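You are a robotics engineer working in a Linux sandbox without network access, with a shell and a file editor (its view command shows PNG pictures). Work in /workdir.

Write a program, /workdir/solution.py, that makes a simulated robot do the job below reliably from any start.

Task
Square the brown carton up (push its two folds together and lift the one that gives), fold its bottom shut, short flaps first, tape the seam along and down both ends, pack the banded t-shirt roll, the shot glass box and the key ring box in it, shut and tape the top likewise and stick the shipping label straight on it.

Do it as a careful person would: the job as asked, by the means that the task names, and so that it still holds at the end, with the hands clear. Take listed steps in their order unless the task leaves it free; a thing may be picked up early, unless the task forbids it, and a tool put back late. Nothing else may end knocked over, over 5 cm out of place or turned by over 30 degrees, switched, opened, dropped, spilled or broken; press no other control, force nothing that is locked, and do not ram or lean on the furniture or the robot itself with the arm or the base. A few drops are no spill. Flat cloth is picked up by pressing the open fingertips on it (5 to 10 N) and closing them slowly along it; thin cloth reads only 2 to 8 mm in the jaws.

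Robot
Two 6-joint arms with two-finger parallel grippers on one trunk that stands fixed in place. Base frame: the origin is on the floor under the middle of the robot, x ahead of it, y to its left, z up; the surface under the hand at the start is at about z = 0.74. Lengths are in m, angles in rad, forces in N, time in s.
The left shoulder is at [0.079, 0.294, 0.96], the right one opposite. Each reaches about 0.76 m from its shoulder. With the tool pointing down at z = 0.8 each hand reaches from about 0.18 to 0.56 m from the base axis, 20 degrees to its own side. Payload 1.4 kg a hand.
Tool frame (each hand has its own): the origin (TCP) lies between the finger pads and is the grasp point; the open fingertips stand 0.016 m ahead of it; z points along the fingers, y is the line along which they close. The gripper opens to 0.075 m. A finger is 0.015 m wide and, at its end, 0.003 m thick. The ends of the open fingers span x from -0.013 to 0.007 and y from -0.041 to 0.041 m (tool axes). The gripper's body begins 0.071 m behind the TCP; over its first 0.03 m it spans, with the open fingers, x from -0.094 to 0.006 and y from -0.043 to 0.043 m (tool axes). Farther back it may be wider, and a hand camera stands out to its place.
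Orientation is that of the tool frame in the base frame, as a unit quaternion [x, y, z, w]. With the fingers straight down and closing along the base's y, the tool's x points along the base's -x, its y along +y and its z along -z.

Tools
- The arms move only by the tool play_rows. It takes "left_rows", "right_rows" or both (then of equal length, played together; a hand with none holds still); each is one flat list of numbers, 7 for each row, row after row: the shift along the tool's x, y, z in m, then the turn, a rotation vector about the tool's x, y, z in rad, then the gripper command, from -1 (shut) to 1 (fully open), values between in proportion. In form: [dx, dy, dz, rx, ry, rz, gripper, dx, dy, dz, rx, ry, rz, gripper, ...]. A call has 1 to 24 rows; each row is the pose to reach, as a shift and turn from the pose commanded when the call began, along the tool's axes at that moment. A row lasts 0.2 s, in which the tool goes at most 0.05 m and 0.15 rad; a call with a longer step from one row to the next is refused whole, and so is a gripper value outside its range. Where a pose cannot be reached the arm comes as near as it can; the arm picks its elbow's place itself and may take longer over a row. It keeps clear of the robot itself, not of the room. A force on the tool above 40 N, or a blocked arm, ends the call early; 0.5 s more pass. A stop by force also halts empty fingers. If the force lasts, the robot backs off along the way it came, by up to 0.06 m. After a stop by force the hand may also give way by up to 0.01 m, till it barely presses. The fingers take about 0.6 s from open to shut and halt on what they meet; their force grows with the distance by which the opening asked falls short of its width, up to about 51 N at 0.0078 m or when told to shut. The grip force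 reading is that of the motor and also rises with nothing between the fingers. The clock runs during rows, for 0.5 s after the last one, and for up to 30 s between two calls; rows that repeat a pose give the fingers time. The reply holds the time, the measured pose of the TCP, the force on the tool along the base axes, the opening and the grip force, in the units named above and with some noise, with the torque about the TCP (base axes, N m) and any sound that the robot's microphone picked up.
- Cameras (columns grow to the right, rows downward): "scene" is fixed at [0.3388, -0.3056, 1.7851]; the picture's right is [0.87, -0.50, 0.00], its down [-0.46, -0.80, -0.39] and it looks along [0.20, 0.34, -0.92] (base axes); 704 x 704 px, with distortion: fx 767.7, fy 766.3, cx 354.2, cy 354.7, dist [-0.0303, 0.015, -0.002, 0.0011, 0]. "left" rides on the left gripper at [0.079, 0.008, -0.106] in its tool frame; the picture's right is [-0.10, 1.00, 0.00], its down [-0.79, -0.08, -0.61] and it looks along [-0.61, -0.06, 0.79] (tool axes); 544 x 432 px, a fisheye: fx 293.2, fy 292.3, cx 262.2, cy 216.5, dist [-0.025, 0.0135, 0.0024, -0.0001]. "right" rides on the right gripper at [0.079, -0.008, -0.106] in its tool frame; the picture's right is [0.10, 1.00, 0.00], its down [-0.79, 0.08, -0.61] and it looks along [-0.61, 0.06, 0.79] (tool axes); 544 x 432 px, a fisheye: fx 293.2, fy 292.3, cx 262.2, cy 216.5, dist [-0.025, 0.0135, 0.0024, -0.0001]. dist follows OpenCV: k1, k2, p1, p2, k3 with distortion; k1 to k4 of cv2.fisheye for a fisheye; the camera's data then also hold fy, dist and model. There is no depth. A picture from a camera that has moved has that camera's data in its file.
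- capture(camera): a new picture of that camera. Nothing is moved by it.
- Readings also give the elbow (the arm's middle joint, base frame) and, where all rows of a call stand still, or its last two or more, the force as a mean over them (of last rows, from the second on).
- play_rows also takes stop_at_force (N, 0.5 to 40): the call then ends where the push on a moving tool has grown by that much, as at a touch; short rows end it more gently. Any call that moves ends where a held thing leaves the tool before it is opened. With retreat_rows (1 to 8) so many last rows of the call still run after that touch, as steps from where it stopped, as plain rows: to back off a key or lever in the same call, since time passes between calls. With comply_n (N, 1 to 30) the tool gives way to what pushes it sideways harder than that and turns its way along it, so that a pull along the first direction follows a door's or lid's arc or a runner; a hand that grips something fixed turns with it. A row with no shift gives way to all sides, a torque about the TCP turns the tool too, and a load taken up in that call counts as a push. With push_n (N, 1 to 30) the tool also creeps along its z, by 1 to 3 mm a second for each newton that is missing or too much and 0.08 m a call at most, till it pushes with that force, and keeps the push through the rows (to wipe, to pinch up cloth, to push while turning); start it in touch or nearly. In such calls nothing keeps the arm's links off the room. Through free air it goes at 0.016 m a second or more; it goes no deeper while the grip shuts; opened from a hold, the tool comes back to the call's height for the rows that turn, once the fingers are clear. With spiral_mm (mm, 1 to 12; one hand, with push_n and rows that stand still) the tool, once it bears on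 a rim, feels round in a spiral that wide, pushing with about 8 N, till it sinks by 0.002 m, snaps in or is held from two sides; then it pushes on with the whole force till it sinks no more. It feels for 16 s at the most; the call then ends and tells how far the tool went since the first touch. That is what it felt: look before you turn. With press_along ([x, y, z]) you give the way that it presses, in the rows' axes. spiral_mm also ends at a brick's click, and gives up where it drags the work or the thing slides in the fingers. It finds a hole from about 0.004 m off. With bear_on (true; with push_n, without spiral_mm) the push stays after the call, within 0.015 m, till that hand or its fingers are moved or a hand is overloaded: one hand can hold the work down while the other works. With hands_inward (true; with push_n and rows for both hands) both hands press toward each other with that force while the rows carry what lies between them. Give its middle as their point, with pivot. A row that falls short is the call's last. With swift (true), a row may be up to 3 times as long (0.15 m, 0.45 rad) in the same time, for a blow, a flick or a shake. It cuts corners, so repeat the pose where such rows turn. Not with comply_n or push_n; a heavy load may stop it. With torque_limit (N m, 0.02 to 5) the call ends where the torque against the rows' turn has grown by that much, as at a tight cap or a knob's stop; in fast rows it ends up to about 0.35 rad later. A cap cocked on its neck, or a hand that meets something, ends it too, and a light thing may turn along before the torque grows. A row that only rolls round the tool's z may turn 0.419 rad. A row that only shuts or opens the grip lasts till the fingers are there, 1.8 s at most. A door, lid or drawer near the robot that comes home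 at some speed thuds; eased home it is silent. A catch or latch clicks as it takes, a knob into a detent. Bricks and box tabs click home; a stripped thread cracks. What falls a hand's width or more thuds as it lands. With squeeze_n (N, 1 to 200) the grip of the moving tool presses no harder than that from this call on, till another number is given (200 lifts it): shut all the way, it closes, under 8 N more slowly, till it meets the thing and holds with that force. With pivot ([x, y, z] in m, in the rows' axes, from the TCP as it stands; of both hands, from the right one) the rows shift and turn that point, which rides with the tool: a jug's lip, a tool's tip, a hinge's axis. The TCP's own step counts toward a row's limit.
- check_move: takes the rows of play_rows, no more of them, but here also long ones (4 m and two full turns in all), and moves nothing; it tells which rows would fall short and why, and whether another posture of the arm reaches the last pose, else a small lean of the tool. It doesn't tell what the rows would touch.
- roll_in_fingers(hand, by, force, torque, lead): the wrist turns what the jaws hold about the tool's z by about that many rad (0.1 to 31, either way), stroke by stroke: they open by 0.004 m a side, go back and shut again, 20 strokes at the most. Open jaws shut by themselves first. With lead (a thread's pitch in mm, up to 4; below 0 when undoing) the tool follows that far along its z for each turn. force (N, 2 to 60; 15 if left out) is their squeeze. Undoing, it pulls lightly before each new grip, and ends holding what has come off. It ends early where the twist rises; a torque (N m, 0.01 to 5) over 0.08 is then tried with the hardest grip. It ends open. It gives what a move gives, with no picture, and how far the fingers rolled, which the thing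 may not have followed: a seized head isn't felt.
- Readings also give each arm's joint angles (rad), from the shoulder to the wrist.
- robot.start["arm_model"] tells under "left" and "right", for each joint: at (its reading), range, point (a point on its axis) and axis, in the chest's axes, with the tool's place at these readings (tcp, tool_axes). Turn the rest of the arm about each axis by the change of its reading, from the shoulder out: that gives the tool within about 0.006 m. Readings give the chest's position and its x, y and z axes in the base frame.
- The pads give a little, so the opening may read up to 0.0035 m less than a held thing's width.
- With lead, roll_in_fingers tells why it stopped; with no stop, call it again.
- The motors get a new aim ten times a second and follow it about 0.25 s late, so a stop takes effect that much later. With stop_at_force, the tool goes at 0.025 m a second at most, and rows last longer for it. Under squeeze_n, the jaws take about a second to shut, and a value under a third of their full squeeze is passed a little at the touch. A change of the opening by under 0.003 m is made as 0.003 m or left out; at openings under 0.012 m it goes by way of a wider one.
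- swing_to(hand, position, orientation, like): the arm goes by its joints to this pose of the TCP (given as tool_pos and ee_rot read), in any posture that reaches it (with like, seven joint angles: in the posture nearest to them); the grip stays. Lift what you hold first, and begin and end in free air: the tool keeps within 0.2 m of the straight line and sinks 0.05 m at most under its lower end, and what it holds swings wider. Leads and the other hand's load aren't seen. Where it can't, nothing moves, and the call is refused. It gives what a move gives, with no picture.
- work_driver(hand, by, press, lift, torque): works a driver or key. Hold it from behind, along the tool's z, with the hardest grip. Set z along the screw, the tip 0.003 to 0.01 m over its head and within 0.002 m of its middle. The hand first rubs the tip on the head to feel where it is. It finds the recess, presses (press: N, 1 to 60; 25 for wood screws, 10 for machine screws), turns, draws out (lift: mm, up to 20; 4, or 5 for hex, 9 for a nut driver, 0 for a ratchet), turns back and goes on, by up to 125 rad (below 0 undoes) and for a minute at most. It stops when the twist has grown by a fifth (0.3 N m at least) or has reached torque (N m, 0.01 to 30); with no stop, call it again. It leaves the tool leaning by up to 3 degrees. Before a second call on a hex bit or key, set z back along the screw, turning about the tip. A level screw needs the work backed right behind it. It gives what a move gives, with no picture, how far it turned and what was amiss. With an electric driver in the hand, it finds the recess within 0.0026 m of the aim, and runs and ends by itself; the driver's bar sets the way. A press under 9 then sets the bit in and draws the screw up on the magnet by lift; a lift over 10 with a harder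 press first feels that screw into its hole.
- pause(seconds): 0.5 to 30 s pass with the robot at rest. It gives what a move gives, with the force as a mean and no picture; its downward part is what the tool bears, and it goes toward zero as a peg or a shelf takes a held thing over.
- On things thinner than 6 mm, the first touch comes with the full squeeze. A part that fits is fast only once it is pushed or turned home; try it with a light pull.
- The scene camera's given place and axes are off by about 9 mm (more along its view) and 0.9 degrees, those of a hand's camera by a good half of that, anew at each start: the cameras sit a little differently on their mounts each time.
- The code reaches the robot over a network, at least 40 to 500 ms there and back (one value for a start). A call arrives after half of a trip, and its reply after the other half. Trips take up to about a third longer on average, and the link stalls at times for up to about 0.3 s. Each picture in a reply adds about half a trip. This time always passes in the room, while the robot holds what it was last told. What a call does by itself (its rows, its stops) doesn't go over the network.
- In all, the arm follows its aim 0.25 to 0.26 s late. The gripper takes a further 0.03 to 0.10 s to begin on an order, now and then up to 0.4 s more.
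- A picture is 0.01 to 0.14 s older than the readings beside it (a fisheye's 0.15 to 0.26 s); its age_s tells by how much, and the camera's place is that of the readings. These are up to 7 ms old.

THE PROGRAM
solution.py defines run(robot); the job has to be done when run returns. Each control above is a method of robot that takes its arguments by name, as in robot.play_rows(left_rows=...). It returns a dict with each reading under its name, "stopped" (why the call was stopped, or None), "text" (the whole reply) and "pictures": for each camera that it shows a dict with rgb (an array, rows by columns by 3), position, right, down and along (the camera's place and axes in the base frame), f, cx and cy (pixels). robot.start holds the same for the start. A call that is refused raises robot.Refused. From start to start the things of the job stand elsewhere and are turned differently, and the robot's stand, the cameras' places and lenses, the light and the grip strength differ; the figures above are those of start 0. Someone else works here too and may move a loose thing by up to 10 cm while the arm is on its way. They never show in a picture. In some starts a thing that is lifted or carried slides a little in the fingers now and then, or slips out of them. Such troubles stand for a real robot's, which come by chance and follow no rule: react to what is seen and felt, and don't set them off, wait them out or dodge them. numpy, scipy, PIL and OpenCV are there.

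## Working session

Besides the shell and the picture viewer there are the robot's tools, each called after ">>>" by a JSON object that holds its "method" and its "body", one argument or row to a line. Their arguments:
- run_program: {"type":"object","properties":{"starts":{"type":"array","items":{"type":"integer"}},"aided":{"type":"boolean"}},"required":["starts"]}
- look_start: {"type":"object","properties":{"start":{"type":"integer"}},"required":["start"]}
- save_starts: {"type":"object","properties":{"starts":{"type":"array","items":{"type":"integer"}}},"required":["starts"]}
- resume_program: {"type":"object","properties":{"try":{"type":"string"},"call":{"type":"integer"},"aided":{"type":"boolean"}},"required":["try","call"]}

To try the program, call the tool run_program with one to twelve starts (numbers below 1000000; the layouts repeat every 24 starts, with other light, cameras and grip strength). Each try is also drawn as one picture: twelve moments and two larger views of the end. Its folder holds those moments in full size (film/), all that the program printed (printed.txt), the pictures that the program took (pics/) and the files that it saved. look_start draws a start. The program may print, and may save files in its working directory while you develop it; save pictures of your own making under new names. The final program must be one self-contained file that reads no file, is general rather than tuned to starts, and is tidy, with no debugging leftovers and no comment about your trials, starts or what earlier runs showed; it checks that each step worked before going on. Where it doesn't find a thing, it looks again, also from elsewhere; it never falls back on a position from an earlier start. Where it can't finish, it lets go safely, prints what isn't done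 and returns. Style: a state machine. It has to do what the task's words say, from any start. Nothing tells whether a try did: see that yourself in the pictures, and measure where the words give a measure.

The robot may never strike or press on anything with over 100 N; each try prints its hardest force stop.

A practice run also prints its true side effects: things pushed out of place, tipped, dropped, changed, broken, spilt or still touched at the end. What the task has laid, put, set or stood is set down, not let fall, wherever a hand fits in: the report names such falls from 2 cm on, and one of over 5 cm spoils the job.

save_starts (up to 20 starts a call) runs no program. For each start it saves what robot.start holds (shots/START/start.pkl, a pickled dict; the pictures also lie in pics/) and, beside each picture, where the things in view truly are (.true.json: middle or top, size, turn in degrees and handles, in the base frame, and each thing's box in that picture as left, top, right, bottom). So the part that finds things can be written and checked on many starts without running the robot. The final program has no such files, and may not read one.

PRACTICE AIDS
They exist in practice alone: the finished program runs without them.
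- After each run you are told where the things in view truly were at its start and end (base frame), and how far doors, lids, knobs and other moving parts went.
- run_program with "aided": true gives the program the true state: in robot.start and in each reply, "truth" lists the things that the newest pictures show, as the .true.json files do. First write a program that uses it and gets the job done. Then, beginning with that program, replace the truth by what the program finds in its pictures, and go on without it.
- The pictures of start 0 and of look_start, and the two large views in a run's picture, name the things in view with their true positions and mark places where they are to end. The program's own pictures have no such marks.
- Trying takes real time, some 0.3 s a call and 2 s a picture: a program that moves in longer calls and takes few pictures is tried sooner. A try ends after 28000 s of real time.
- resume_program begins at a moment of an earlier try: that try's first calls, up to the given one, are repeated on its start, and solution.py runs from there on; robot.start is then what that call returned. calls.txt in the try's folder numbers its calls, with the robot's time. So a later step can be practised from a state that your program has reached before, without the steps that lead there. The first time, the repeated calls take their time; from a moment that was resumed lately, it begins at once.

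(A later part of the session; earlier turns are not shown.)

>>> {"method": "run_program", "body": {
  "starts": [205,218,247,251,256,220,210,23,2,18,21,5],
  "aided": true
}}

```text
start 205: the program ran to its end; ended at 1125 s after 541 calls; force stops 0; side effects: none; picture: runs/107_start205/film.png
truly, at the start (base frame, m): brown carton middle [0.54, 0.176, 0.742], turned -98.0 degrees; banded t-shirt roll middle [0.315, 0.216, 0.76], turned -97.0 degrees; brown carton inside top [0.496, 0.183, 0.818], turned -98.0 degrees; shot glass box middle [0.525, -0.204, 0.762], turned -136.0 degrees; key ring box middle [0.378, -0.249, 0.753], turned 61.0 degrees; shipping label middle [0.637, -0.191, 0.815], turned -101.0 degrees; silicone wrap middle [0.472, -0.398, 0.772], turned -90.0 degrees; brown carton left bottom flap middle [0.46, 0.218, 0.748], turned to 0.0 degrees (shut 90.0, open 0.0); brown carton front bottom flap middle [0.452, 0.189, 0.742], turned to 0.0 degrees (shut 90.0, open 0.0); white shot glass middle [0.467, -0.676, 0.78], turned -90.0 degrees; oven rack middle [0.532, -0.54, 0.799], turned -90.0 degrees; silicone wrap middle [0.472, -0.315, 0.772], turned -90.0 degrees; brown carton back bottom flap middle [0.431, 0.04, 0.751], turned to 0.0 degrees (shut 90.0, open 0.0); silicone wrap middle [0.555, -0.398, 0.772], turned -90.0 degrees; brown carton left wall middle [0.544, 0.206, 0.748], turned to 2.0 degrees (shut 90.0, open 0.0); brown carton right bottom flap middle [0.43, 0.01, 0.744], turned to -0.0 degrees (shut 90.0, open 0.0)
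truly, at the end (base frame, m): brown carton middle [0.38, 0.077, 0.792], turned 28.0 degrees; shipping label middle [0.406, 0.029, 0.845], turned -63.0 degrees; folded printed t-shirt middle [0.388, 0.566, 0.792], turned -90.0 degrees; silicone wrap middle [0.472, -0.398, 0.772], turned -90.0 degrees; silicone wrap middle [0.472, -0.315, 0.772], turned -90.0 degrees; folded printed t-shirt middle [0.394, 0.56, 0.771], turned -89.0 degrees; folded printed t-shirt middle [0.397, 0.564, 0.75], turned -91.0 degrees; silicone wrap middle [0.555, -0.398, 0.772], turned -90.0 degrees; silicone wrap middle [0.555, -0.315, 0.772], turned -90.0 degrees; oven rack middle [0.532, -0.54, 0.799], turned -90.0 degrees; brown carton front top flap middle [0.398, 0.043, 0.843], turned to 90.2 degrees (shut 90.0, open 0.0); brown carton left top flap middle [0.356, -0.022, 0.839], turned to 89.9 degrees (shut 90.0, open 0.0); brown carton left wall middle [0.322, -0.04, 0.792], turned to 89.2 degrees (shut 90.0, open 0.0); white shot glass middle [0.467, -0.676, 0.78], turned -90.0 degrees; brown carton back top flap middle [0.436, -0.025, 0.843], turned to 90.1 degrees (shut 90.0, open 0.0); brown carton back wall middle [0.453, -0.058, 0.792], turned to 90.8 degrees (shut 90.0, open 0.0)
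truly, parts that move: brown carton left bottom flap turns from 90 (shut) to 0 (open) degrees: 0 at the start, -0.3 to 103 on the way, 89.7 at the end; brown carton front bottom flap turns from 90 (shut) to 0 (open) degrees: 0 at the start, -6.4 to 90.3 on the way, 90 at the end; brown carton back bottom flap turns from 90 (shut) to 0 (open) degrees: 0 at the start, -13.1 to 90.3 on the way, 90 at the end; brown carton left wall turns from 90 (shut) to 0 (open) degrees: 2 at the start, 2 to 135 on the way, 89.2 at the end; brown carton right bottom flap turns from 90 (shut) to 0 (open) degrees: -0 at the start, -1 to 90.6 on the way, 89.7 at the end; brown carton right wall turns from 90 (shut) to 0 (open) degrees: 2 at the start, 2 to 135 on the way, 89.2 at the end; brown carton back wall turns from 90 (shut) to 0 (open) degrees: 178 at the start, 45 to 178 on the way, 90.8 at the end; brown carton right top flap turns from 90 (shut) to 0 (open) degrees: -0 at the start, -0 to 99.1 on the way, 89.9 at the end

start 218: the program ran to its end; ended at 1458 s after 568 calls; force stops 0; side effects: none; picture: runs/107_start218/film.png
truly, at the start (base frame, m): banded t-shirt roll middle [0.31, 0.284, 0.76], turned -67.0 degrees; brown carton inside top [0.416, 0.046, 0.818], turned -74.0 degrees; shot glass box middle [0.509, -0.247, 0.762], turned 134.0 degrees; key ring box middle [0.267, -0.152, 0.753], turned 75.0 degrees; shipping label middle [0.649, -0.244, 0.815], turned -104.0 degrees; silicone wrap middle [0.422, -0.448, 0.772], turned -90.0 degrees; oven rack middle [0.482, -0.59, 0.799], turned -90.0 degrees; white shot glass middle [0.417, -0.726, 0.78], turned -90.0 degrees; silicone wrap middle [0.422, -0.365, 0.772], turned -90.0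 degrees; silicone wrap middle [0.505, -0.448, 0.772], turned -90.0 degrees; brown carton left bottom flap middle [0.369, 0.064, 0.748], turned to 0.0 degrees (shut 90.0, open 0.0); brown carton front bottom flap middle [0.374, 0.034, 0.742], turned to 0.0 degrees (shut 90.0, open 0.0); silicone wrap middle [0.505, -0.365, 0.772], turned -90.0 degrees; brown carton left wall middle [0.45, 0.088, 0.748], turned to 2.0 degrees (shut 90.0, open 0.0); white shot glass middle [0.563, -0.726, 0.78], turned -90.0 degrees; brown carton left top flap middle [0.532, 0.112, 0.748], turned to 0.0 degrees (shut 90.0, open 0.0)
truly, at the end (base frame, m): brown carton middle [0.398, 0.086, 0.792], turned 24.0 degrees; shipping label middle [0.422, 0.036, 0.846], turned -56.0 degrees; folded printed t-shirt middle [0.338, 0.516, 0.792], turned -90.0 degrees; folded printed t-shirt middle [0.344, 0.51, 0.771], turned -89.0 degrees; silicone wrap middle [0.422, -0.365, 0.772], turned -90.0 degrees; folded printed t-shirt middle [0.347, 0.514, 0.75], turned -91.0 degrees; silicone wrap middle [0.422, -0.448, 0.772], turned -90.0 degrees; silicone wrap middle [0.505, -0.365, 0.772], turned -90.0 degrees; silicone wrap middle [0.505, -0.448, 0.772], turned -90.0 degrees; oven rack middle [0.482, -0.59, 0.799], turned -90.0 degrees; brown carton front top flap middle [0.414, 0.051, 0.843], turned to 90.2 degrees (shut 90.0, open 0.0); brown carton left top flap middle [0.368, -0.012, 0.839], turned to 89.9 degrees (shut 90.0, open 0.0); brown carton left wall middle [0.333, -0.027, 0.792], turned to 89.4 degrees (shut 90.0, open 0.0); brown carton right top flap middle [0.493, 0.044, 0.839], turned to 89.9 degrees (shut 90.0, open 0.0); white shot glass middle [0.417, -0.726, 0.78], turned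 -90.0 degrees; brown carton back top flap middle [0.447, -0.019, 0.843], turned to 90.1 degrees (shut 90.0, open 0.0)
truly, parts that move: brown carton left bottom flap turns from 90 (shut) to 0 (open) degrees: 0 at the start, -4.4 to 102.2 on the way, 89.7 at the end; brown carton front bottom flap turns from 90 (shut) to 0 (open) degrees: 0 at the start, -5.1 to 90.3 on the way, 90 at the end; brown carton left wall turns from 90 (shut) to 0 (open) degrees: 2 at the start, 2 to 135 on the way, 89.4 at the end; brown carton left top flap turns from 90 (shut) to 0 (open) degrees: 0 at the start, 0 to 93.5 on the way, 89.9 at the end; brown carton back bottom flap turns from 90 (shut) to 0 (open) degrees: 0 at the start, -9.4 to 90.3 on the way, 89.9 at the end; brown carton right bottom flap turns from 90 (shut) to 0 (open) degrees: -0 at the start, -0 to 92.3 on the way, 89.7 at the end; brown carton back wall turns from 90 (shut) to 0 (open) degrees: 178 at the start, 45 to 178 on the way, 90.6 at the end; brown carton right wall turns from 90 (shut) to 0 (open) degrees: 2 at the start, 2 to 135 on the way, 89.4 at the end
fetch_gun: stopped in row 1 (left hand): the held thing left the tool; the commanded pose is now the measured one
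fetch_gun: stopped in row 3 (left hand): the held thing left the tool; the commanded pose is now the measured one
The label is 9 degrees askew.

start 247: the program ran to its end; ended at 405 s after 240 calls; force stops 0; side effects: none; picture: runs/107_start247/film.png
truly, at the start (base frame, m): brown carton middle [0.511, 0.06, 0.742], turned -90.0 degrees; banded t-shirt roll middle [0.28, 0.068, 0.76], turned 82.0 degrees; brown carton inside top [0.467, 0.06, 0.818], turned -90.0 degrees; shot glass box middle [0.346, -0.31, 0.762], turned -91.0 degrees; key ring box middle [0.303, -0.128, 0.753], turned -100.0 degrees; shipping label middle [0.492, -0.28, 0.815], turned -103.0 degrees; brown carton back bottom flap middle [0.422, -0.09, 0.751], turned to 0.0 degrees (shut 90.0, open 0.0); brown carton left bottom flap middle [0.426, 0.09, 0.748], turned to 0.0 degrees (shut 90.0, open 0.0); brown carton front bottom flap middle [0.422, 0.06, 0.742], turned to 0.0 degrees (shut 90.0, open 0.0); label feeder middle [0.517, -0.286, 0.777], turned -103.0 degrees; brown carton back wall middle [0.511, -0.09, 0.751], turned to 178.0 degrees (shut 90.0, open 0.0); brown carton left wall middle [0.511, 0.09, 0.748], turned to 2.0 degrees (shut 90.0, open 0.0); silicone wrap middle [0.422, -0.415, 0.772], turned -90.0 degrees; brown carton back top flap middle [0.6, -0.091, 0.751], turned to 0.0 degrees (shut 90.0, open 0.0); silicone wrap middle [0.505, -0.415, 0.772], turned -90.0 degrees; brown carton left top flap middle [0.596, 0.089, 0.748], turned to 0.0 degrees (shut 90.0, open 0.0)
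truly, at the end (base frame, m): brown carton middle [0.511, 0.06, 0.742], turned -90.0 degrees; banded t-shirt roll middle [0.28, 0.068, 0.76], turned 82.0 degrees; brown carton inside top [0.467, 0.06, 0.818], turned -90.0 degrees; shot glass box middle [0.346, -0.31, 0.762], turned -91.0 degrees; key ring box middle [0.303, -0.128, 0.753], turned -100.0 degrees; shipping label middle [0.492, -0.28, 0.815], turned -103.0 degrees; folded printed t-shirt middle [0.338, 0.466, 0.792], turned -90.0 degrees; folded printed t-shirt middle [0.344, 0.46, 0.771], turned -89.0 degrees; folded printed t-shirt middle [0.347, 0.464, 0.75], turned -91.0 degrees; silicone wrap middle [0.422, -0.498, 0.772], turned -90.0 degrees; silicone wrap middle [0.422, -0.415, 0.772], turned -90.0 degrees; silicone wrap middle [0.505, -0.498, 0.772], turned -90.0 degrees; silicone wrap middle [0.505, -0.415, 0.772], turned -90.0 degrees; oven rack middle [0.482, -0.64, 0.799], turned -90.0 degrees
truly, parts that move: brown carton back bottom flap turns from 90 (shut) to 0 (open) degrees: 0 at the start, 0 to 0 on the way, 0 at the end; brown carton left bottom flap turns from 90 (shut) to 0 (open) degrees: 0 at the start, 0 to 0 on the way, 0 at the end; brown carton front bottom flap turns from 90 (shut) to 0 (open) degrees: 0 at the start, 0 to 0 on the way, 0 at the end; brown carton back wall turns from 90 (shut) to 0 (open) degrees: 178 at the start, 178 to 178 on the way, 178 at the end; brown carton left wall turns from 90 (shut) to 0 (open) degrees: 2 at the start, 2 to 2 on the way, 2 at the end; brown carton back top flap turns from 90 (shut) to 0 (open) degrees: 0 at the start, 0 to 0 on the way, 0 at the end; brown carton left top flap turns from 90 (shut) to 0 (open) degrees: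 0 at the start, 0 to 0 on the way, 0 at the end; brown carton front top flap turns from 90 (shut) to 0 (open) degrees: 0 at the start, 0 to 0 on the way, 0 at the end
calibrate: the things have moved meanwhile
calibrate: the things have moved meanwhile
calibrate: the things have moved meanwhile
calibrate: the things have moved meanwhile
Not done: square the carton up; fold and tape the bottom; pack the goods; fold and tape the top; put the tape gun back; stick the label on

start 251: the program ran to its end; ended at 399 s after 240 calls; force stops 0; side effects: none; picture: runs/107_start251/film.png
truly, at the start (base frame, m): brown carton middle [0.498, 0.093, 0.742], turned -98.0 degrees; banded t-shirt roll middle [0.329, 0.255, 0.76], turned 63.0 degrees; brown carton inside top [0.454, 0.099, 0.818], turned -98.0 degrees; shot glass box middle [0.493, -0.213, 0.762], turned -81.0 degrees; key ring box middle [0.303, -0.214, 0.753], turned -166.0 degrees; shipping label middle [0.624, -0.251, 0.815], turned -53.0 degrees; silicone wrap middle [0.422, -0.448, 0.772], turned -90.0 degrees; brown carton left bottom flap middle [0.418, 0.134, 0.748], turned to 0.0 degrees (shut 90.0, open 0.0); brown carton front bottom flap middle [0.41, 0.105, 0.742], turned to 0.0 degrees (shut 90.0, open 0.0); silicone wrap middle [0.422, -0.365, 0.772], turned -90.0 degrees; silicone wrap middle [0.505, -0.448, 0.772], turned -90.0 degrees; oven rack middle [0.482, -0.59, 0.799], turned -90.0 degrees; brown carton back bottom flap middle [0.39, -0.044, 0.751], turned to 0.0 degrees (shut 90.0, open 0.0); white shot glass middle [0.417, -0.726, 0.78], turned -90.0 degrees; brown carton left wall middle [0.502, 0.122, 0.748], turned to 2.0 degrees (shut 90.0, open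 0.0); silicone wrap middle [0.505, -0.365, 0.772], turned -90.0 degrees
truly, at the end (base frame, m): brown carton middle [0.498, 0.093, 0.742], turned -98.0 degrees; banded t-shirt roll middle [0.329, 0.255, 0.76], turned 63.0 degrees; brown carton inside top [0.454, 0.099, 0.818], turned -98.0 degrees; shot glass box middle [0.493, -0.213, 0.762], turned -81.0 degrees; key ring box middle [0.303, -0.214, 0.753], turned -166.0 degrees; shipping label middle [0.624, -0.251, 0.815], turned -53.0 degrees; folded printed t-shirt middle [0.338, 0.516, 0.792], turned -90.0 degrees; folded printed t-shirt middle [0.344, 0.51, 0.771], turned -89.0 degrees; silicone wrap middle [0.422, -0.448, 0.772], turned -90.0 degrees; silicone wrap middle [0.422, -0.365, 0.772], turned -90.0 degrees; silicone wrap middle [0.505, -0.448, 0.772], turned -90.0 degrees; white shot glass middle [0.417, -0.726, 0.78], turned -90.0 degrees; oven rack middle [0.482, -0.59, 0.799], turned -90.0 degrees; silicone wrap middle [0.505, -0.365, 0.772], turned -90.0 degrees
truly, parts that move: brown carton left bottom flap turns from 90 (shut) to 0 (open) degrees: 0 at the start, 0 to 0 on the way, 0 at the end; brown carton front bottom flap turns from 90 (shut) to 0 (open) degrees: 0 at the start, 0 to 0 on the way, 0 at the end; brown carton back bottom flap turns from 90 (shut) to 0 (open) degrees: 0 at the start, 0 to 0 on the way, 0 at the end; brown carton left wall turns from 90 (shut) to 0 (open) degrees: 2 at the start, 2 to 2 on the way, 2 at the end; brown carton right bottom flap turns from 90 (shut) to 0 (open) degrees: -0 at the start, -0 to -0 on the way, -0 at the end; brown carton back wall turns from 90 (shut) to 0 (open) degrees: 178 at the start, 178 to 178 on the way, 178 at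 the end; brown carton right wall turns from 90 (shut) to 0 (open) degrees: 2 at the start, 2 to 2 on the way, 2 at the end; brown carton back top flap turns from 90 (shut) to 0 (open) degrees: 0 at the start, 0 to 0 on the way, 0 at the end
calibrate: the things have moved meanwhile
calibrate: the things have moved meanwhile
calibrate: the things have moved meanwhile
calibrate: the things have moved meanwhile
Not done: square the carton up; fold and tape the bottom; pack the goods; fold and tape the top; put the tape gun back; stick the label on

start 256: the program ran to its end; ended at 1049 s after 528 calls; force stops 0; side effects: none; picture: runs/107_start256/film.png
truly, at the start (base frame, m): brown carton middle [0.514, 0.093, 0.742], turned -86.0 degrees; banded t-shirt roll middle [0.351, 0.254, 0.76], turned -142.0 degrees; brown carton inside top [0.47, 0.09, 0.818], turned -86.0 degrees; shot glass box middle [0.503, -0.232, 0.762], turned -102.0 degrees; key ring box middle [0.281, -0.107, 0.753], turned -89.0 degrees; shipping label middle [0.648, -0.232, 0.815], turned -63.0 degrees; brown carton left bottom flap middle [0.427, 0.117, 0.748], turned to 0.0 degrees (shut 90.0, open 0.0); brown carton front bottom flap middle [0.426, 0.087, 0.742], turned to 0.0 degrees (shut 90.0, open 0.0); brown carton back bottom flap middle [0.436, -0.063, 0.751], turned to 0.0 degrees (shut 90.0, open 0.0); brown carton left wall middle [0.512, 0.123, 0.748], turned to 2.0 degrees (shut 90.0, open 0.0); silicone wrap middle [0.422, -0.365, 0.772], turned -90.0 degrees; brown carton back wall middle [0.525, -0.056, 0.751], turned to 178.0 degrees (shut 90.0, open 0.0); brown carton left top flap middle [0.597, 0.129, 0.748], turned to 0.0 degrees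 (shut 90.0, open 0.0); silicone wrap middle [0.505, -0.365, 0.772], turned -90.0 degrees; brown carton front top flap middle [0.603, 0.1, 0.742], turned to 0.0 degrees (shut 90.0, open 0.0); silicone wrap middle [0.422, -0.448, 0.772], turned -90.0 degrees
truly, at the end (base frame, m): brown carton middle [0.297, 0.082, 0.792], turned 72.0 degrees; banded t-shirt roll middle [0.413, 0.051, 0.767], turned -110.0 degrees; shot glass box middle [0.34, 0.071, 0.77], turned -107.0 degrees; key ring box middle [0.35, 0.061, 0.805], turned -103.0 degrees; shipping label middle [0.648, -0.232, 0.815], turned -63.0 degrees; folded printed t-shirt middle [0.338, 0.516, 0.792], turned -90.0 degrees; brown carton left top flap middle [0.338, -0.042, 0.877], turned to 1.4 degrees (shut 90.0, open 0.0); folded printed t-shirt middle [0.344, 0.51, 0.771], turned -89.0 degrees; silicone wrap middle [0.422, -0.365, 0.772], turned -90.0 degrees; folded printed t-shirt middle [0.347, 0.514, 0.75], turned -91.0 degrees; silicone wrap middle [0.422, -0.448, 0.772], turned -90.0 degrees; silicone wrap middle [0.505, -0.365, 0.772], turned -90.0 degrees; brown carton left wall middle [0.338, -0.043, 0.792], turned to 89.6 degrees (shut 90.0, open 0.0); brown carton right top flap middle [0.403, 0.162, 0.877], turned to -1.1 degrees (shut 90.0, open 0.0); silicone wrap middle [0.505, -0.448, 0.772], turned -90.0 degrees; brown carton back top flap middle [0.443, 0.036, 0.881], turned to 0.7 degrees (shut 90.0, open 0.0)
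truly, parts that move: brown carton left bottom flap turns from 90 (shut) to 0 (open) degrees: 0 at the start, 0 to 100 on the way, 89.9 at the end; brown carton front bottom flap turns from 90 (shut) to 0 (open) degrees: 0 at the start, -6.9 to 90.3 on the way, 89.9 at the end; brown carton back bottom flap turns from 90 (shut) to 0 (open) degrees: 0 at the start, -6.6 to 90.3 on the way, 89.9 at the end; brown carton left wall turns from 90 (shut) to 0 (open) degrees: 2 at the start, 2 to 135 on the way, 89.6 at the end; brown carton back wall turns from 90 (shut) to 0 (open) degrees: 178 at the start, 45 to 178 on the way, 90.4 at the end; brown carton left top flap turns from 90 (shut) to 0 (open) degrees: 0 at the start, -4.2 to 2.7 on the way, 1.4 at the end; brown carton front top flap turns from 90 (shut) to 0 (open) degrees: 0 at the start, -0.5 to 29.6 on the way, 8.8 at the end; brown carton back top flap turns from 90 (shut) to 0 (open) degrees: 0 at the start, -1.2 to 2.4 on the way, 0.7 at the end
fold_short: a short flap's crease has not given
fold_short: a short flap's crease has not given
fold_short: a short flap's crease has not given
fold_short: a short flap's crease has not given
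Not done: fold and tape the top; put the tape gun back; stick the label on

start 220: the program ran to its end; ended at 1456 s after 627 calls; force stops 0; side effects: none; picture: runs/107_start220/film.png
truly, at the start (base frame, m): brown carton middle [0.483, 0.122, 0.742], turned -61.0 degrees; banded t-shirt roll middle [0.435, 0.366, 0.76], turned 175.0 degrees; brown carton inside top [0.444, 0.1, 0.818], turned -61.0 degrees; shot glass box middle [0.583, -0.215, 0.762], turned -84.0 degrees; key ring box middle [0.385, -0.162, 0.753], turned 72.0 degrees; shipping label middle [0.712, -0.179, 0.815], turned -84.0 degrees; brown carton left bottom flap middle [0.394, 0.106, 0.748], turned to 0.0 degrees (shut 90.0, open 0.0); brown carton front bottom flap middle [0.406, 0.078, 0.742], turned to 0.0 degrees (shut 90.0, open 0.0); brown carton left wall middle [0.468, 0.148, 0.748], turned to 2.0 degrees (shut 90.0, open 0.0); silicone wrap middle [0.472, -0.398, 0.772], turned -90.0 degrees; silicone wrap middle [0.472, -0.315, 0.772], turned -90.0 degrees; brown carton left top flap middle [0.542, 0.19, 0.748], turned to 0.0 degrees (shut 90.0, open 0.0); silicone wrap middle [0.555, -0.398, 0.772], turned -90.0 degrees; white shot glass middle [0.467, -0.676, 0.78], turned -90.0 degrees; brown carton front top flap middle [0.561, 0.165, 0.742], turned to 0.0 degrees (shut 90.0, open 0.0); oven rack middle [0.532, -0.54, 0.799], turned -90.0 degrees
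truly, at the end (base frame, m): brown carton middle [0.389, 0.087, 0.792], turned 25.0 degrees; shipping label middle [0.417, 0.035, 0.845], turned -74.0 degrees; silicone wrap middle [0.472, -0.398, 0.772], turned -90.0 degrees; folded printed t-shirt middle [0.388, 0.566, 0.792], turned -90.0 degrees; silicone wrap middle [0.472, -0.315, 0.772], turned -90.0 degrees; folded printed t-shirt middle [0.394, 0.56, 0.771], turned -89.0 degrees; folded printed t-shirt middle [0.397, 0.565, 0.75], turned -91.0 degrees; silicone wrap middle [0.555, -0.398, 0.772], turned -90.0 degrees; silicone wrap middle [0.555, -0.315, 0.772], turned -90.0 degrees; oven rack middle [0.532, -0.54, 0.799], turned -90.0 degrees; brown carton front top flap middle [0.405, 0.052, 0.843], turned to 90.2 degrees (shut 90.0, open 0.0); white shot glass middle [0.467, -0.676, 0.78], turned -90.0 degrees; brown carton left top flap middle [0.36, -0.012, 0.839], turned to 89.9 degrees (shut 90.0, open 0.0); brown carton left wall middle [0.325, -0.028, 0.792], turned to 89.4 degrees (shut 90.0, open 0.0); brown carton right top flap middle [0.485, 0.046, 0.839], turned to 89.9 degrees (shut 90.0, open 0.0); brown carton back wall middle [0.455, -0.052, 0.792], turned to 90.6 degrees (shut 90.0, open 0.0)
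truly, parts that move: brown carton left bottom flap turns from 90 (shut) to 0 (open) degrees: 0 at the start, -0.6 to 99.2 on the way, 89.7 at the end; brown carton front bottom flap turns from 90 (shut) to 0 (open) degrees: 0 at the start, -4.3 to 90.3 on the way, 90 at the end; brown carton left wall turns from 90 (shut) to 0 (open) degrees: 2 at the start, 2 to 135 on the way, 89.4 at the end; brown carton left top flap turns from 90 (shut) to 0 (open) degrees: 0 at the start, -0.4 to 93.2 on the way, 89.9 at the end; brown carton front top flap turns from 90 (shut) to 0 (open) degrees: 0 at the start, -2.6 to 90.3 on the way, 90.2 at the end; brown carton back bottom flap turns from 90 (shut) to 0 (open) degrees: 0 at the start, -7.4 to 90.3 on the way, 90 at the end; brown carton right bottom flap turns from 90 (shut) to 0 (open) degrees: -0 at the start, -0.2 to 93.7 on the way, 89.8 at the end; brown carton back wall turns from 90 (shut) to 0 (open) degrees: 178 at the start, 45 to 178 on the way, 90.6 at the end
tape: stopped in row 1 (left hand): the held thing left the tool; the commanded pose is now the measured one
tape: stopped in row 3 (left hand): the held thing left the tool; the commanded pose is now the measured one
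The label is 7 degrees askew.

start 210: the program ran to its end; ended at 362 s after 240 calls; force stops 0; side effects: none; picture: runs/107_start210/film.png
truly, at the start (base frame, m): banded t-shirt roll middle [0.338, 0.311, 0.76], turned 33.0 degrees; brown carton inside top [0.448, 0.053, 0.818], turned 162.0 degrees; shot glass box middle [0.274, -0.146, 0.762], turned -15.0 degrees; key ring box middle [0.525, -0.222, 0.753], turned 140.0 degrees; shipping label middle [0.653, -0.15, 0.815], turned -78.0 degrees; brown carton back bottom flap middle [0.32, 0.143, 0.751], turned to 0.0 degrees (shut 90.0, open 0.0); brown carton right bottom flap middle [0.29, 0.148, 0.744], turned to -0.0 degrees (shut 90.0, open 0.0); brown carton back wall middle [0.291, 0.058, 0.751], turned to 178.0 degrees (shut 90.0, open 0.0); brown carton right wall middle [0.263, 0.068, 0.744], turned to 2.0 degrees (shut 90.0, open 0.0); silicone wrap middle [0.422, -0.315, 0.772], turned -90.0 degrees; brown carton left top flap middle [0.435, -0.079, 0.748], turned to 0.0 degrees (shut 90.0, open 0.0); brown carton front top flap middle [0.405, -0.073, 0.742], turned to 0.0 degrees (shut 90.0, open 0.0); brown carton front bottom flap middle [0.462, 0.095, 0.742], turned to 0.0 degrees (shut 90.0, open 0.0); brown carton back top flap middle [0.263, -0.026, 0.751], turned to 0.0 degrees (shut 90.0, open 0.0); brown carton right top flap middle [0.236, -0.013, 0.744], turned to -0.0 degrees (shut 90.0, open 0.0); silicone wrap middle [0.505, -0.315, 0.772], turned -90.0 degrees
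truly, at the end (base frame, m): banded t-shirt roll middle [0.338, 0.311, 0.76], turned 33.0 degrees; brown carton inside top [0.448, 0.053, 0.818], turned 162.0 degrees; shot glass box middle [0.274, -0.146, 0.762], turned -15.0 degrees; key ring box middle [0.525, -0.222, 0.753], turned 140.0 degrees; shipping label middle [0.653, -0.15, 0.815], turned -78.0 degrees; folded printed t-shirt middle [0.338, 0.566, 0.792], turned -90.0 degrees; folded printed t-shirt middle [0.344, 0.56, 0.771], turned -89.0 degrees; folded printed t-shirt middle [0.347, 0.564, 0.75], turned -91.0 degrees; silicone wrap middle [0.422, -0.398, 0.772], turned -90.0 degrees; white shot glass middle [0.417, -0.676, 0.78], turned -90.0 degrees; silicone wrap middle [0.422, -0.315, 0.772], turned -90.0 degrees; oven rack middle [0.482, -0.54, 0.799], turned -90.0 degrees; silicone wrap middle [0.505, -0.398, 0.772], turned -90.0 degrees
truly, parts that move: brown carton back bottom flap turns from 90 (shut) to 0 (open) degrees: 0 at the start, 0 to 0 on the way, 0 at the end; brown carton right bottom flap turns from 90 (shut) to 0 (open) degrees: -0 at the start, -0 to -0 on the way, -0 at the end; brown carton back wall turns from 90 (shut) to 0 (open) degrees: 178 at the start, 178 to 178 on the way, 178 at the end; brown carton right wall turns from 90 (shut) to 0 (open) degrees: 2 at the start, 2 to 2 on the way, 2 at the end; brown carton left top flap turns from 90 (shut) to 0 (open) degrees: 0 at the start, 0 to 0 on the way, 0 at the end; brown carton front top flap turns from 90 (shut) to 0 (open) degrees: 0 at the start, 0 to 0 on the way, 0 at the end; brown carton front bottom flap turns from 90 (shut) to 0 (open) degrees: 0 at the start, 0 to 0 on the way, 0 at the end; brown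 carton back top flap turns from 90 (shut) to 0 (open) degrees: 0 at the start, 0 to 0 on the way, 0 at the end
calibrate: the things have moved meanwhile
calibrate: the things have moved meanwhile
calibrate: the things have moved meanwhile
calibrate: the things have moved meanwhile
Not done: square the carton up; fold and tape the bottom; pack the goods; fold and tape the top; put the tape gun back; stick the label on

start 23: the program ran to its end; ended at 1247 s after 587 calls; force stops 1, the hardest at 40 N; side effects: none; picture: runs/107_start23/film.png
truly, at the start (base frame, m): banded t-shirt roll middle [0.37, 0.351, 0.76], turned 17.0 degrees; brown carton inside top [0.495, 0.154, 0.818], turned -105.0 degrees; shot glass box middle [0.292, -0.109, 0.762], turned -66.0 degrees; key ring box middle [0.47, -0.163, 0.753], turned -14.0 degrees; shipping label middle [0.599, -0.224, 0.815], turned -92.0 degrees; silicone wrap middle [0.422, -0.398, 0.772], turned -90.0 degrees; silicone wrap middle [0.422, -0.315, 0.772], turned -90.0 degrees; silicone wrap middle [0.505, -0.398, 0.772], turned -90.0 degrees; brown carton front bottom flap middle [0.453, 0.165, 0.742], turned to 0.0 degrees (shut 90.0, open 0.0); oven rack middle [0.482, -0.54, 0.799], turned -90.0 degrees; brown carton left bottom flap middle [0.464, 0.194, 0.748], turned to 0.0 degrees (shut 90.0, open 0.0); brown carton back bottom flap middle [0.414, 0.02, 0.751], turned to 0.0 degrees (shut 90.0, open 0.0); silicone wrap middle [0.505, -0.315, 0.772], turned -90.0 degrees; white shot glass middle [0.417, -0.676, 0.78], turned -90.0 degrees; brown carton right bottom flap middle [0.411, -0.01, 0.744], turned to -0.0 degrees (shut 90.0, open 0.0); brown carton left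 wall middle [0.546, 0.172, 0.748], turned to 2.0 degrees (shut 90.0, open 0.0)
truly, at the end (base frame, m): brown carton middle [0.394, 0.081, 0.792], turned 25.0 degrees; shipping label middle [0.418, 0.03, 0.845], turned -70.0 degrees; silicone wrap middle [0.422, -0.398, 0.772], turned -90.0 degrees; folded printed t-shirt middle [0.338, 0.566, 0.792], turned -90.0 degrees; silicone wrap middle [0.422, -0.315, 0.772], turned -90.0 degrees; folded printed t-shirt middle [0.344, 0.56, 0.771], turned -89.0 degrees; folded printed t-shirt middle [0.347, 0.564, 0.75], turned -91.0 degrees; silicone wrap middle [0.505, -0.398, 0.772], turned -90.0 degrees; silicone wrap middle [0.505, -0.315, 0.772], turned -90.0 degrees; oven rack middle [0.482, -0.54, 0.799], turned -90.0 degrees; white shot glass middle [0.417, -0.676, 0.78], turned -90.0 degrees; brown carton front top flap middle [0.41, 0.046, 0.843], turned to 90.3 degrees (shut 90.0, open 0.0); brown carton left top flap middle [0.364, -0.017, 0.839], turned to 89.9 degrees (shut 90.0, open 0.0); brown carton left wall middle [0.33, -0.034, 0.792], turned to 89.4 degrees (shut 90.0, open 0.0); brown carton right top flap middle [0.489, 0.04, 0.839], turned to 89.9 degrees (shut 90.0, open 0.0); brown carton back top flap middle [0.444, -0.023, 0.843], turned to 90.1 degrees (shut 90.0, open 0.0)
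truly, parts that move: brown carton front bottom flap turns from 90 (shut) to 0 (open) degrees: 0 at the start, -1.5 to 90.3 on the way, 90 at the end; brown carton left bottom flap turns from 90 (shut) to 0 (open) degrees: 0 at the start, -3.6 to 99.2 on the way, 89.7 at the end; brown carton back bottom flap turns from 90 (shut) to 0 (open) degrees: 0 at the start, -6.1 to 90.3 on the way, 90 at the end; brown carton right bottom flap turns from 90 (shut) to 0 (open) degrees: -0 at the start, -0.1 to 95.3 on the way, 89.7 at the end; brown carton left wall turns from 90 (shut) to 0 (open) degrees: 2 at the start, 2 to 135 on the way, 89.4 at the end; brown carton back wall turns from 90 (shut) to 0 (open) degrees: 178 at the start, 45 to 178 on the way, 90.6 at the end; brown carton right wall turns from 90 (shut) to 0 (open) degrees: 2 at the start, 2 to 135 on the way, 89.4 at the end; brown carton right top flap turns from 90 (shut) to 0 (open) degrees: -0 at the start, -1.8 to 101.8 on the way, 89.9 at the end
prise: stopped in row 8 (left hand): the force on the tool passed its limit at 40 N (the readings are from after the stop); the commanded pose is now the measured one
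square_up: the carton has not stayed square

start 2: the program ran to its end; ended at 1198 s after 565 calls; force stops 0; side effects: none; picture: runs/107_start2/film.png
truly, at the start (base frame, m): banded t-shirt roll middle [0.31, 0.284, 0.76], turned -67.0 degrees; brown carton inside top [0.416, 0.046, 0.818], turned -74.0 degrees; shot glass box middle [0.509, -0.247, 0.762], turned 134.0 degrees; key ring box middle [0.267, -0.152, 0.753], turned 75.0 degrees; shipping label middle [0.649, -0.244, 0.815], turned -104.0 degrees; brown carton left bottom flap middle [0.369, 0.064, 0.748], turned to 0.0 degrees (shut 90.0, open 0.0); silicone wrap middle [0.422, -0.448, 0.772], turned -90.0 degrees; brown carton front bottom flap middle [0.374, 0.034, 0.742], turned to 0.0 degrees (shut 90.0, open 0.0); brown carton left wall middle [0.45, 0.088, 0.748], turned to 2.0 degrees (shut 90.0, open 0.0); oven rack middle [0.482, -0.59, 0.799], turned -90.0 degrees; white shot glass middle [0.417, -0.726, 0.78], turned -90.0 degrees; silicone wrap middle [0.422, -0.365, 0.772], turned -90.0 degrees; silicone wrap middle [0.505, -0.448, 0.772], turned -90.0 degrees; brown carton left top flap middle [0.532, 0.112, 0.748], turned to 0.0 degrees (shut 90.0, open 0.0); brown carton front top flap middle [0.544, 0.084, 0.742], turned to 0.0 degrees (shut 90.0, open 0.0); silicone wrap middle [0.505, -0.365, 0.772], turned -90.0 degrees
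truly, at the end (base frame, m): brown carton middle [0.393, 0.084, 0.792], turned 25.0 degrees; shipping label middle [0.417, 0.034, 0.845], turned -65.0 degrees; folded printed t-shirt middle [0.338, 0.516, 0.792], turned -90.0 degrees; folded printed t-shirt middle [0.344, 0.51, 0.771], turned -89.0 degrees; silicone wrap middle [0.422, -0.365, 0.772], turned -90.0 degrees; silicone wrap middle [0.422, -0.448, 0.772], turned -90.0 degrees; folded printed t-shirt middle [0.347, 0.514, 0.75], turned -91.0 degrees; silicone wrap middle [0.505, -0.365, 0.772], turned -90.0 degrees; silicone wrap middle [0.505, -0.448, 0.772], turned -90.0 degrees; brown carton front top flap middle [0.409, 0.049, 0.843], turned to 90.2 degrees (shut 90.0, open 0.0); oven rack middle [0.482, -0.59, 0.799], turned -90.0 degrees; brown carton left top flap middle [0.363, -0.014, 0.839], turned to 89.9 degrees (shut 90.0, open 0.0); brown carton left wall middle [0.328, -0.03, 0.792], turned to 89.5 degrees (shut 90.0, open 0.0); brown carton right top flap middle [0.488, 0.043, 0.839], turned to 89.9 degrees (shut 90.0, open 0.0); white shot glass middle [0.417, -0.726, 0.78], turned -90.0 degrees; brown carton back top flap middle [0.442, -0.02, 0.843], turned to 90.1 degrees (shut 90.0, open 0.0)
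truly, parts that move: brown carton left bottom flap turns from 90 (shut) to 0 (open) degrees: 0 at the start, -1.7 to 99.7 on the way, 89.7 at the end; brown carton front bottom flap turns from 90 (shut) to 0 (open) degrees: 0 at the start, -8.1 to 90.3 on the way, 90 at the end; brown carton left wall turns from 90 (shut) to 0 (open) degrees: 2 at the start, 2 to 135 on the way, 89.5 at the end; brown carton left top flap turns from 90 (shut) to 0 (open) degrees: 0 at the start, 0 to 93.8 on the way, 89.9 at the end; brown carton front top flap turns from 90 (shut) to 0 (open) degrees: 0 at the start, -1 to 90.3 on the way, 90.2 at the end; brown carton back bottom flap turns from 90 (shut) to 0 (open) degrees: 0 at the start, -7 to 90.3 on the way, 89.9 at the end; brown carton right bottom flap turns from 90 (shut) to 0 (open) degrees: -0 at the start, -0.4 to 92.5 on the way, 89.7 at the end; brown carton back wall turns from 90 (shut) to 0 (open) degrees: 178 at the start, 45 to 178 on the way, 90.5 at the end
tape: the roller does not get over the edge

start 18: the program ran to its end; ended at 1121 s after 545 calls; force stops 0; side effects: none; picture: runs/107_start18/film.png
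truly, at the start (base frame, m): banded t-shirt roll middle [0.338, 0.311, 0.76], turned 33.0 degrees; brown carton inside top [0.448, 0.053, 0.818], turned 162.0 degrees; shot glass box middle [0.274, -0.146, 0.762], turned -15.0 degrees; key ring box middle [0.526, -0.222, 0.753], turned 140.0 degrees; shipping label middle [0.653, -0.15, 0.815], turned -78.0 degrees; brown carton back bottom flap middle [0.319, 0.143, 0.751], turned to 0.0 degrees (shut 90.0, open 0.0); silicone wrap middle [0.422, -0.398, 0.772], turned -90.0 degrees; brown carton back wall middle [0.291, 0.058, 0.751], turned to 178.0 degrees (shut 90.0, open 0.0); silicone wrap middle [0.422, -0.315, 0.772], turned -90.0 degrees; brown carton back top flap middle [0.263, -0.026, 0.751], turned to 0.0 degrees (shut 90.0, open 0.0); brown carton front bottom flap middle [0.462, 0.095, 0.742], turned to 0.0 degrees (shut 90.0, open 0.0); brown carton right top flap middle [0.236, -0.013, 0.744], turned to -0.0 degrees (shut 90.0, open 0.0); brown carton left bottom flap middle [0.489, 0.082, 0.748], turned to 0.0 degrees (shut 90.0, open 0.0); silicone wrap middle [0.505, -0.398, 0.772], turned -90.0 degrees; oven rack middle [0.482, -0.54, 0.799], turned -90.0 degrees; white shot glass middle [0.417, -0.676, 0.78], turned -90.0 degrees
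truly, at the end (base frame, m): brown carton middle [0.392, 0.085, 0.792], turned 24.0 degrees; shipping label middle [0.414, 0.034, 0.845], turned -64.0 degrees; silicone wrap middle [0.422, -0.398, 0.772], turned -90.0 degrees; silicone wrap middle [0.422, -0.315, 0.772], turned -90.0 degrees; folded printed t-shirt middle [0.338, 0.566, 0.792], turned -90.0 degrees; folded printed t-shirt middle [0.344, 0.56, 0.771], turned -89.0 degrees; silicone wrap middle [0.505, -0.398, 0.772], turned -90.0 degrees; folded printed t-shirt middle [0.347, 0.564, 0.75], turned -91.0 degrees; silicone wrap middle [0.505, -0.315, 0.772], turned -90.0 degrees; oven rack middle [0.482, -0.54, 0.799], turned -90.0 degrees; brown carton front top flap middle [0.407, 0.051, 0.843], turned to 90.2 degrees (shut 90.0, open 0.0); white shot glass middle [0.417, -0.676, 0.78], turned -90.0 degrees; brown carton left top flap middle [0.361, -0.012, 0.839], turned to 89.9 degrees (shut 90.0, open 0.0); brown carton left wall middle [0.326, -0.028, 0.792], turned to 89.6 degrees (shut 90.0, open 0.0); hold-down cross middle [0.624, -0.375, 0.748], turned -87.0 degrees; brown carton back wall middle [0.455, -0.055, 0.792], turned to 90.4 degrees (shut 90.0, open 0.0)
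truly, parts that move: brown carton back bottom flap turns from 90 (shut) to 0 (open) degrees: 0 at the start, -7.3 to 90.3 on the way, 90 at the end; brown carton back wall turns from 90 (shut) to 0 (open) degrees: 178 at the start, 45 to 178 on the way, 90.4 at the end; brown carton back top flap turns from 90 (shut) to 0 (open) degrees: 0 at the start, -1.1 to 90.3 on the way, 90.1 at the end; brown carton front bottom flap turns from 90 (shut) to 0 (open) degrees: 0 at the start, -6.9 to 90.3 on the way, 90 at the end; brown carton right top flap turns from 90 (shut) to 0 (open) degrees: -0 at the start, -0.4 to 97.3 on the way, 89.9 at the end; brown carton left bottom flap turns from 90 (shut) to 0 (open) degrees: 0 at the start, -2 to 97.5 on the way, 89.7 at the end; brown carton right bottom flap turns from 90 (shut) to 0 (open) degrees: -0 at the start, -0.1 to 92.3 on the way, 89.7 at the end; brown carton right wall turns from 90 (shut) to 0 (open) degrees: 2 at the start, 2 to 135 on the way, 89.6 at the end

start 21: the program ran to its end; ended at 1577 s after 502 calls; force stops 0; side effects: none; picture: runs/107_start21/film.png
truly, at the start (base frame, m): brown carton middle [0.49, 0.123, 0.742], turned -69.0 degrees; banded t-shirt roll middle [0.304, 0.324, 0.76], turned -118.0 degrees; brown carton inside top [0.449, 0.107, 0.818], turned -69.0 degrees; shot glass box middle [0.379, -0.121, 0.762], turned 1.0 degrees; key ring box middle [0.526, -0.218, 0.753], turned 67.0 degrees; shipping label middle [0.65, -0.19, 0.815], turned -94.0 degrees; brown carton left bottom flap middle [0.4, 0.121, 0.748], turned to 0.0 degrees (shut 90.0, open 0.0); brown carton front bottom flap middle [0.407, 0.091, 0.742], turned to 0.0 degrees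 (shut 90.0, open 0.0); brown carton left wall middle [0.48, 0.151, 0.748], turned to 2.0 degrees (shut 90.0, open 0.0); silicone wrap middle [0.472, -0.398, 0.772], turned -90.0 degrees; silicone wrap middle [0.472, -0.315, 0.772], turned -90.0 degrees; brown carton left top flap middle [0.559, 0.181, 0.748], turned to 0.0 degrees (shut 90.0, open 0.0); brown carton front top flap middle [0.573, 0.154, 0.742], turned to 0.0 degrees (shut 90.0, open 0.0); silicone wrap middle [0.555, -0.398, 0.772], turned -90.0 degrees; oven rack middle [0.532, -0.54, 0.799], turned -90.0 degrees; white shot glass middle [0.467, -0.676, 0.78], turned -90.0 degrees
truly, at the end (base frame, m): brown carton middle [0.587, 0.047, 0.849], turned -51.0 degrees; banded t-shirt roll middle [0.368, -0.011, 0.76], turned -170.0 degrees; brown carton inside top [0.67, 0.016, 0.848], turned -51.0 degrees; shot glass box middle [0.452, -0.088, 0.762], turned 12.0 degrees; key ring box middle [0.322, -0.402, 0.753], turned 0.0 degrees; shipping label middle [0.65, -0.19, 0.815], turned -94.0 degrees; silicone wrap middle [0.472, -0.398, 0.772], turned -90.0 degrees; folded printed t-shirt middle [0.388, 0.566, 0.792], turned -90.0 degrees; silicone wrap middle [0.472, -0.315, 0.772], turned -90.0 degrees; folded printed t-shirt middle [0.394, 0.56, 0.771], turned -89.0 degrees; folded printed t-shirt middle [0.397, 0.564, 0.75], turned -91.0 degrees; red tape gun middle [0.535, 0.301, 0.769], turned 90.0 degrees; silicone wrap middle [0.555, -0.398, 0.772], turned -90.0 degrees; silicone wrap middle [0.555, -0.315, 0.772], turned -90.0 degrees; oven rack middle [0.532, -0.54, 0.799], turned -90.0 degrees; brown carton right top flap middle [0.572, -0.067, 0.944], turned to 17.1 degrees (shut 90.0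, open 0.0)
truly, parts that move: brown carton left bottom flap turns from 90 (shut) to 0 (open) degrees: 0 at the start, -2.6 to 99.4 on the way, 89.8 at the end; brown carton front bottom flap turns from 90 (shut) to 0 (open) degrees: 0 at the start, -5.2 to 90.3 on the way, 90.1 at the end; brown carton left wall turns from 90 (shut) to 0 (open) degrees: 2 at the start, 2 to 135 on the way, 89.3 at the end; brown carton left top flap turns from 90 (shut) to 0 (open) degrees: 0 at the start, 0 to 1.1 on the way, 1.1 at the end; brown carton front top flap turns from 90 (shut) to 0 (open) degrees: 0 at the start, -1.1 to 1.2 on the way, 0 at the end; brown carton back bottom flap turns from 90 (shut) to 0 (open) degrees: 0 at the start, -8.1 to 90.3 on the way, 90 at the end; brown carton right bottom flap turns from 90 (shut) to 0 (open) degrees: -0 at the start, -0.1 to 90.9 on the way, 89.8 at the end; brown carton back wall turns from 90 (shut) to 0 (open) degrees: 178 at the start, 45 to 178 on the way, 90.7 at the end
pack: the carton is not to be seen
pack: the carton is not to be seen
pack: the carton is not to be seen
pack: the carton is not to be seen
Not done: pack the goods; fold and tape the top; put the tape gun back; stick the label on

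start 5: the program ran to its end; ended at 1292 s after 535 calls; force stops 0; side effects: none; picture: runs/107_start5/film.png
truly, at the start (base frame, m): banded t-shirt roll middle [0.305, 0.055, 0.76], turned -91.0 degrees; brown carton inside top [0.43, 0.189, 0.818], turned -86.0 degrees; shot glass box middle [0.469, -0.14, 0.762], turned -164.0 degrees; key ring box middle [0.297, -0.179, 0.753], turned -123.0 degrees; shipping label middle [0.622, -0.125, 0.815], turned -90.0 degrees; silicone wrap middle [0.422, -0.348, 0.772], turned -90.0 degrees; brown carton left bottom flap middle [0.387, 0.216, 0.748], turned to 0.0 degrees (shut 90.0, open 0.0); silicone wrap middle [0.422, -0.265, 0.772], turned -90.0 degrees; brown carton front bottom flap middle [0.385, 0.185, 0.742], turned to 0.0 degrees (shut 90.0, open 0.0); white shot glass middle [0.417, -0.626, 0.78], turned -90.0 degrees; oven rack middle [0.482, -0.49, 0.799], turned -90.0 degrees; silicone wrap middle [0.505, -0.348, 0.772], turned -90.0 degrees; brown carton left wall middle [0.472, 0.222, 0.748], turned to 2.0 degrees (shut 90.0, open 0.0); silicone wrap middle [0.505, -0.265, 0.772], turned -90.0 degrees; brown carton back bottom flap middle [0.397, 0.036, 0.751], turned to 0.0 degrees (shut 90.0, open 0.0); brown carton left top flap middle [0.556, 0.229, 0.748], turned to 0.0 degrees (shut 90.0, open 0.0)
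truly, at the end (base frame, m): brown carton middle [0.393, 0.078, 0.792], turned 25.0 degrees; shipping label middle [0.422, 0.028, 0.845], turned -64.0 degrees; silicone wrap middle [0.422, -0.348, 0.772], turned -90.0 degrees; silicone wrap middle [0.422, -0.265, 0.772], turned -90.0 degrees; silicone wrap middle [0.505, -0.348, 0.772], turned -90.0 degrees; folded printed t-shirt middle [0.338, 0.616, 0.792], turned -90.0 degrees; folded printed t-shirt middle [0.344, 0.61, 0.771], turned -89.0 degrees; oven rack middle [0.482, -0.49, 0.799], turned -90.0 degrees; silicone wrap middle [0.505, -0.265, 0.772], turned -90.0 degrees; folded printed t-shirt middle [0.347, 0.614, 0.75], turned -91.0 degrees; white shot glass middle [0.417, -0.626, 0.78], turned -90.0 degrees; brown carton front top flap middle [0.409, 0.043, 0.843], turned to 90.2 degrees (shut 90.0, open 0.0); brown carton left top flap middle [0.364, -0.021, 0.839], turned to 89.9 degrees (shut 90.0, open 0.0); brown carton left wall middle [0.329, -0.037, 0.792], turned to 89.6 degrees (shut 90.0, open 0.0); brown carton back top flap middle [0.443, -0.027, 0.843], turned to 90.1 degrees (shut 90.0, open 0.0); brown carton back wall middle [0.458, -0.062, 0.792], turned to 90.4 degrees (shut 90.0, open 0.0)
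truly, parts that move: brown carton left bottom flap turns from 90 (shut) to 0 (open) degrees: 0 at the start, -1.3 to 95.1 on the way, 89.7 at the end; brown carton front bottom flap turns from 90 (shut) to 0 (open) degrees: 0 at the start, -5.5 to 90.3 on the way, 90 at the end; brown carton left wall turns from 90 (shut) to 0 (open) degrees: 2 at the start, 2 to 135 on the way, 89.6 at the end; brown carton back bottom flap turns from 90 (shut) to 0 (open) degrees: 0 at the start, -9.5 to 90.3 on the way, 89.9 at the end; brown carton left top flap turns from 90 (shut) to 0 (open) degrees: 0 at the start, 0 to 94.4 on the way, 89.9 at the end; brown carton right bottom flap turns from 90 (shut) to 0 (open) degrees: -0 at the start, -0.1 to 93.2 on the way, 89.7 at the end; brown carton back wall turns from 90 (shut) to 0 (open) degrees: 178 at the start, 45 to 178 on the way, 90.4 at the end; brown carton right wall turns from 90 (shut) to 0 (open) degrees: 2 at the start, 2 to 135 on the way, 89.6 at the end
park: stopped in row 3 (right hand): the held thing left the tool; the commanded pose is now the measured one
```

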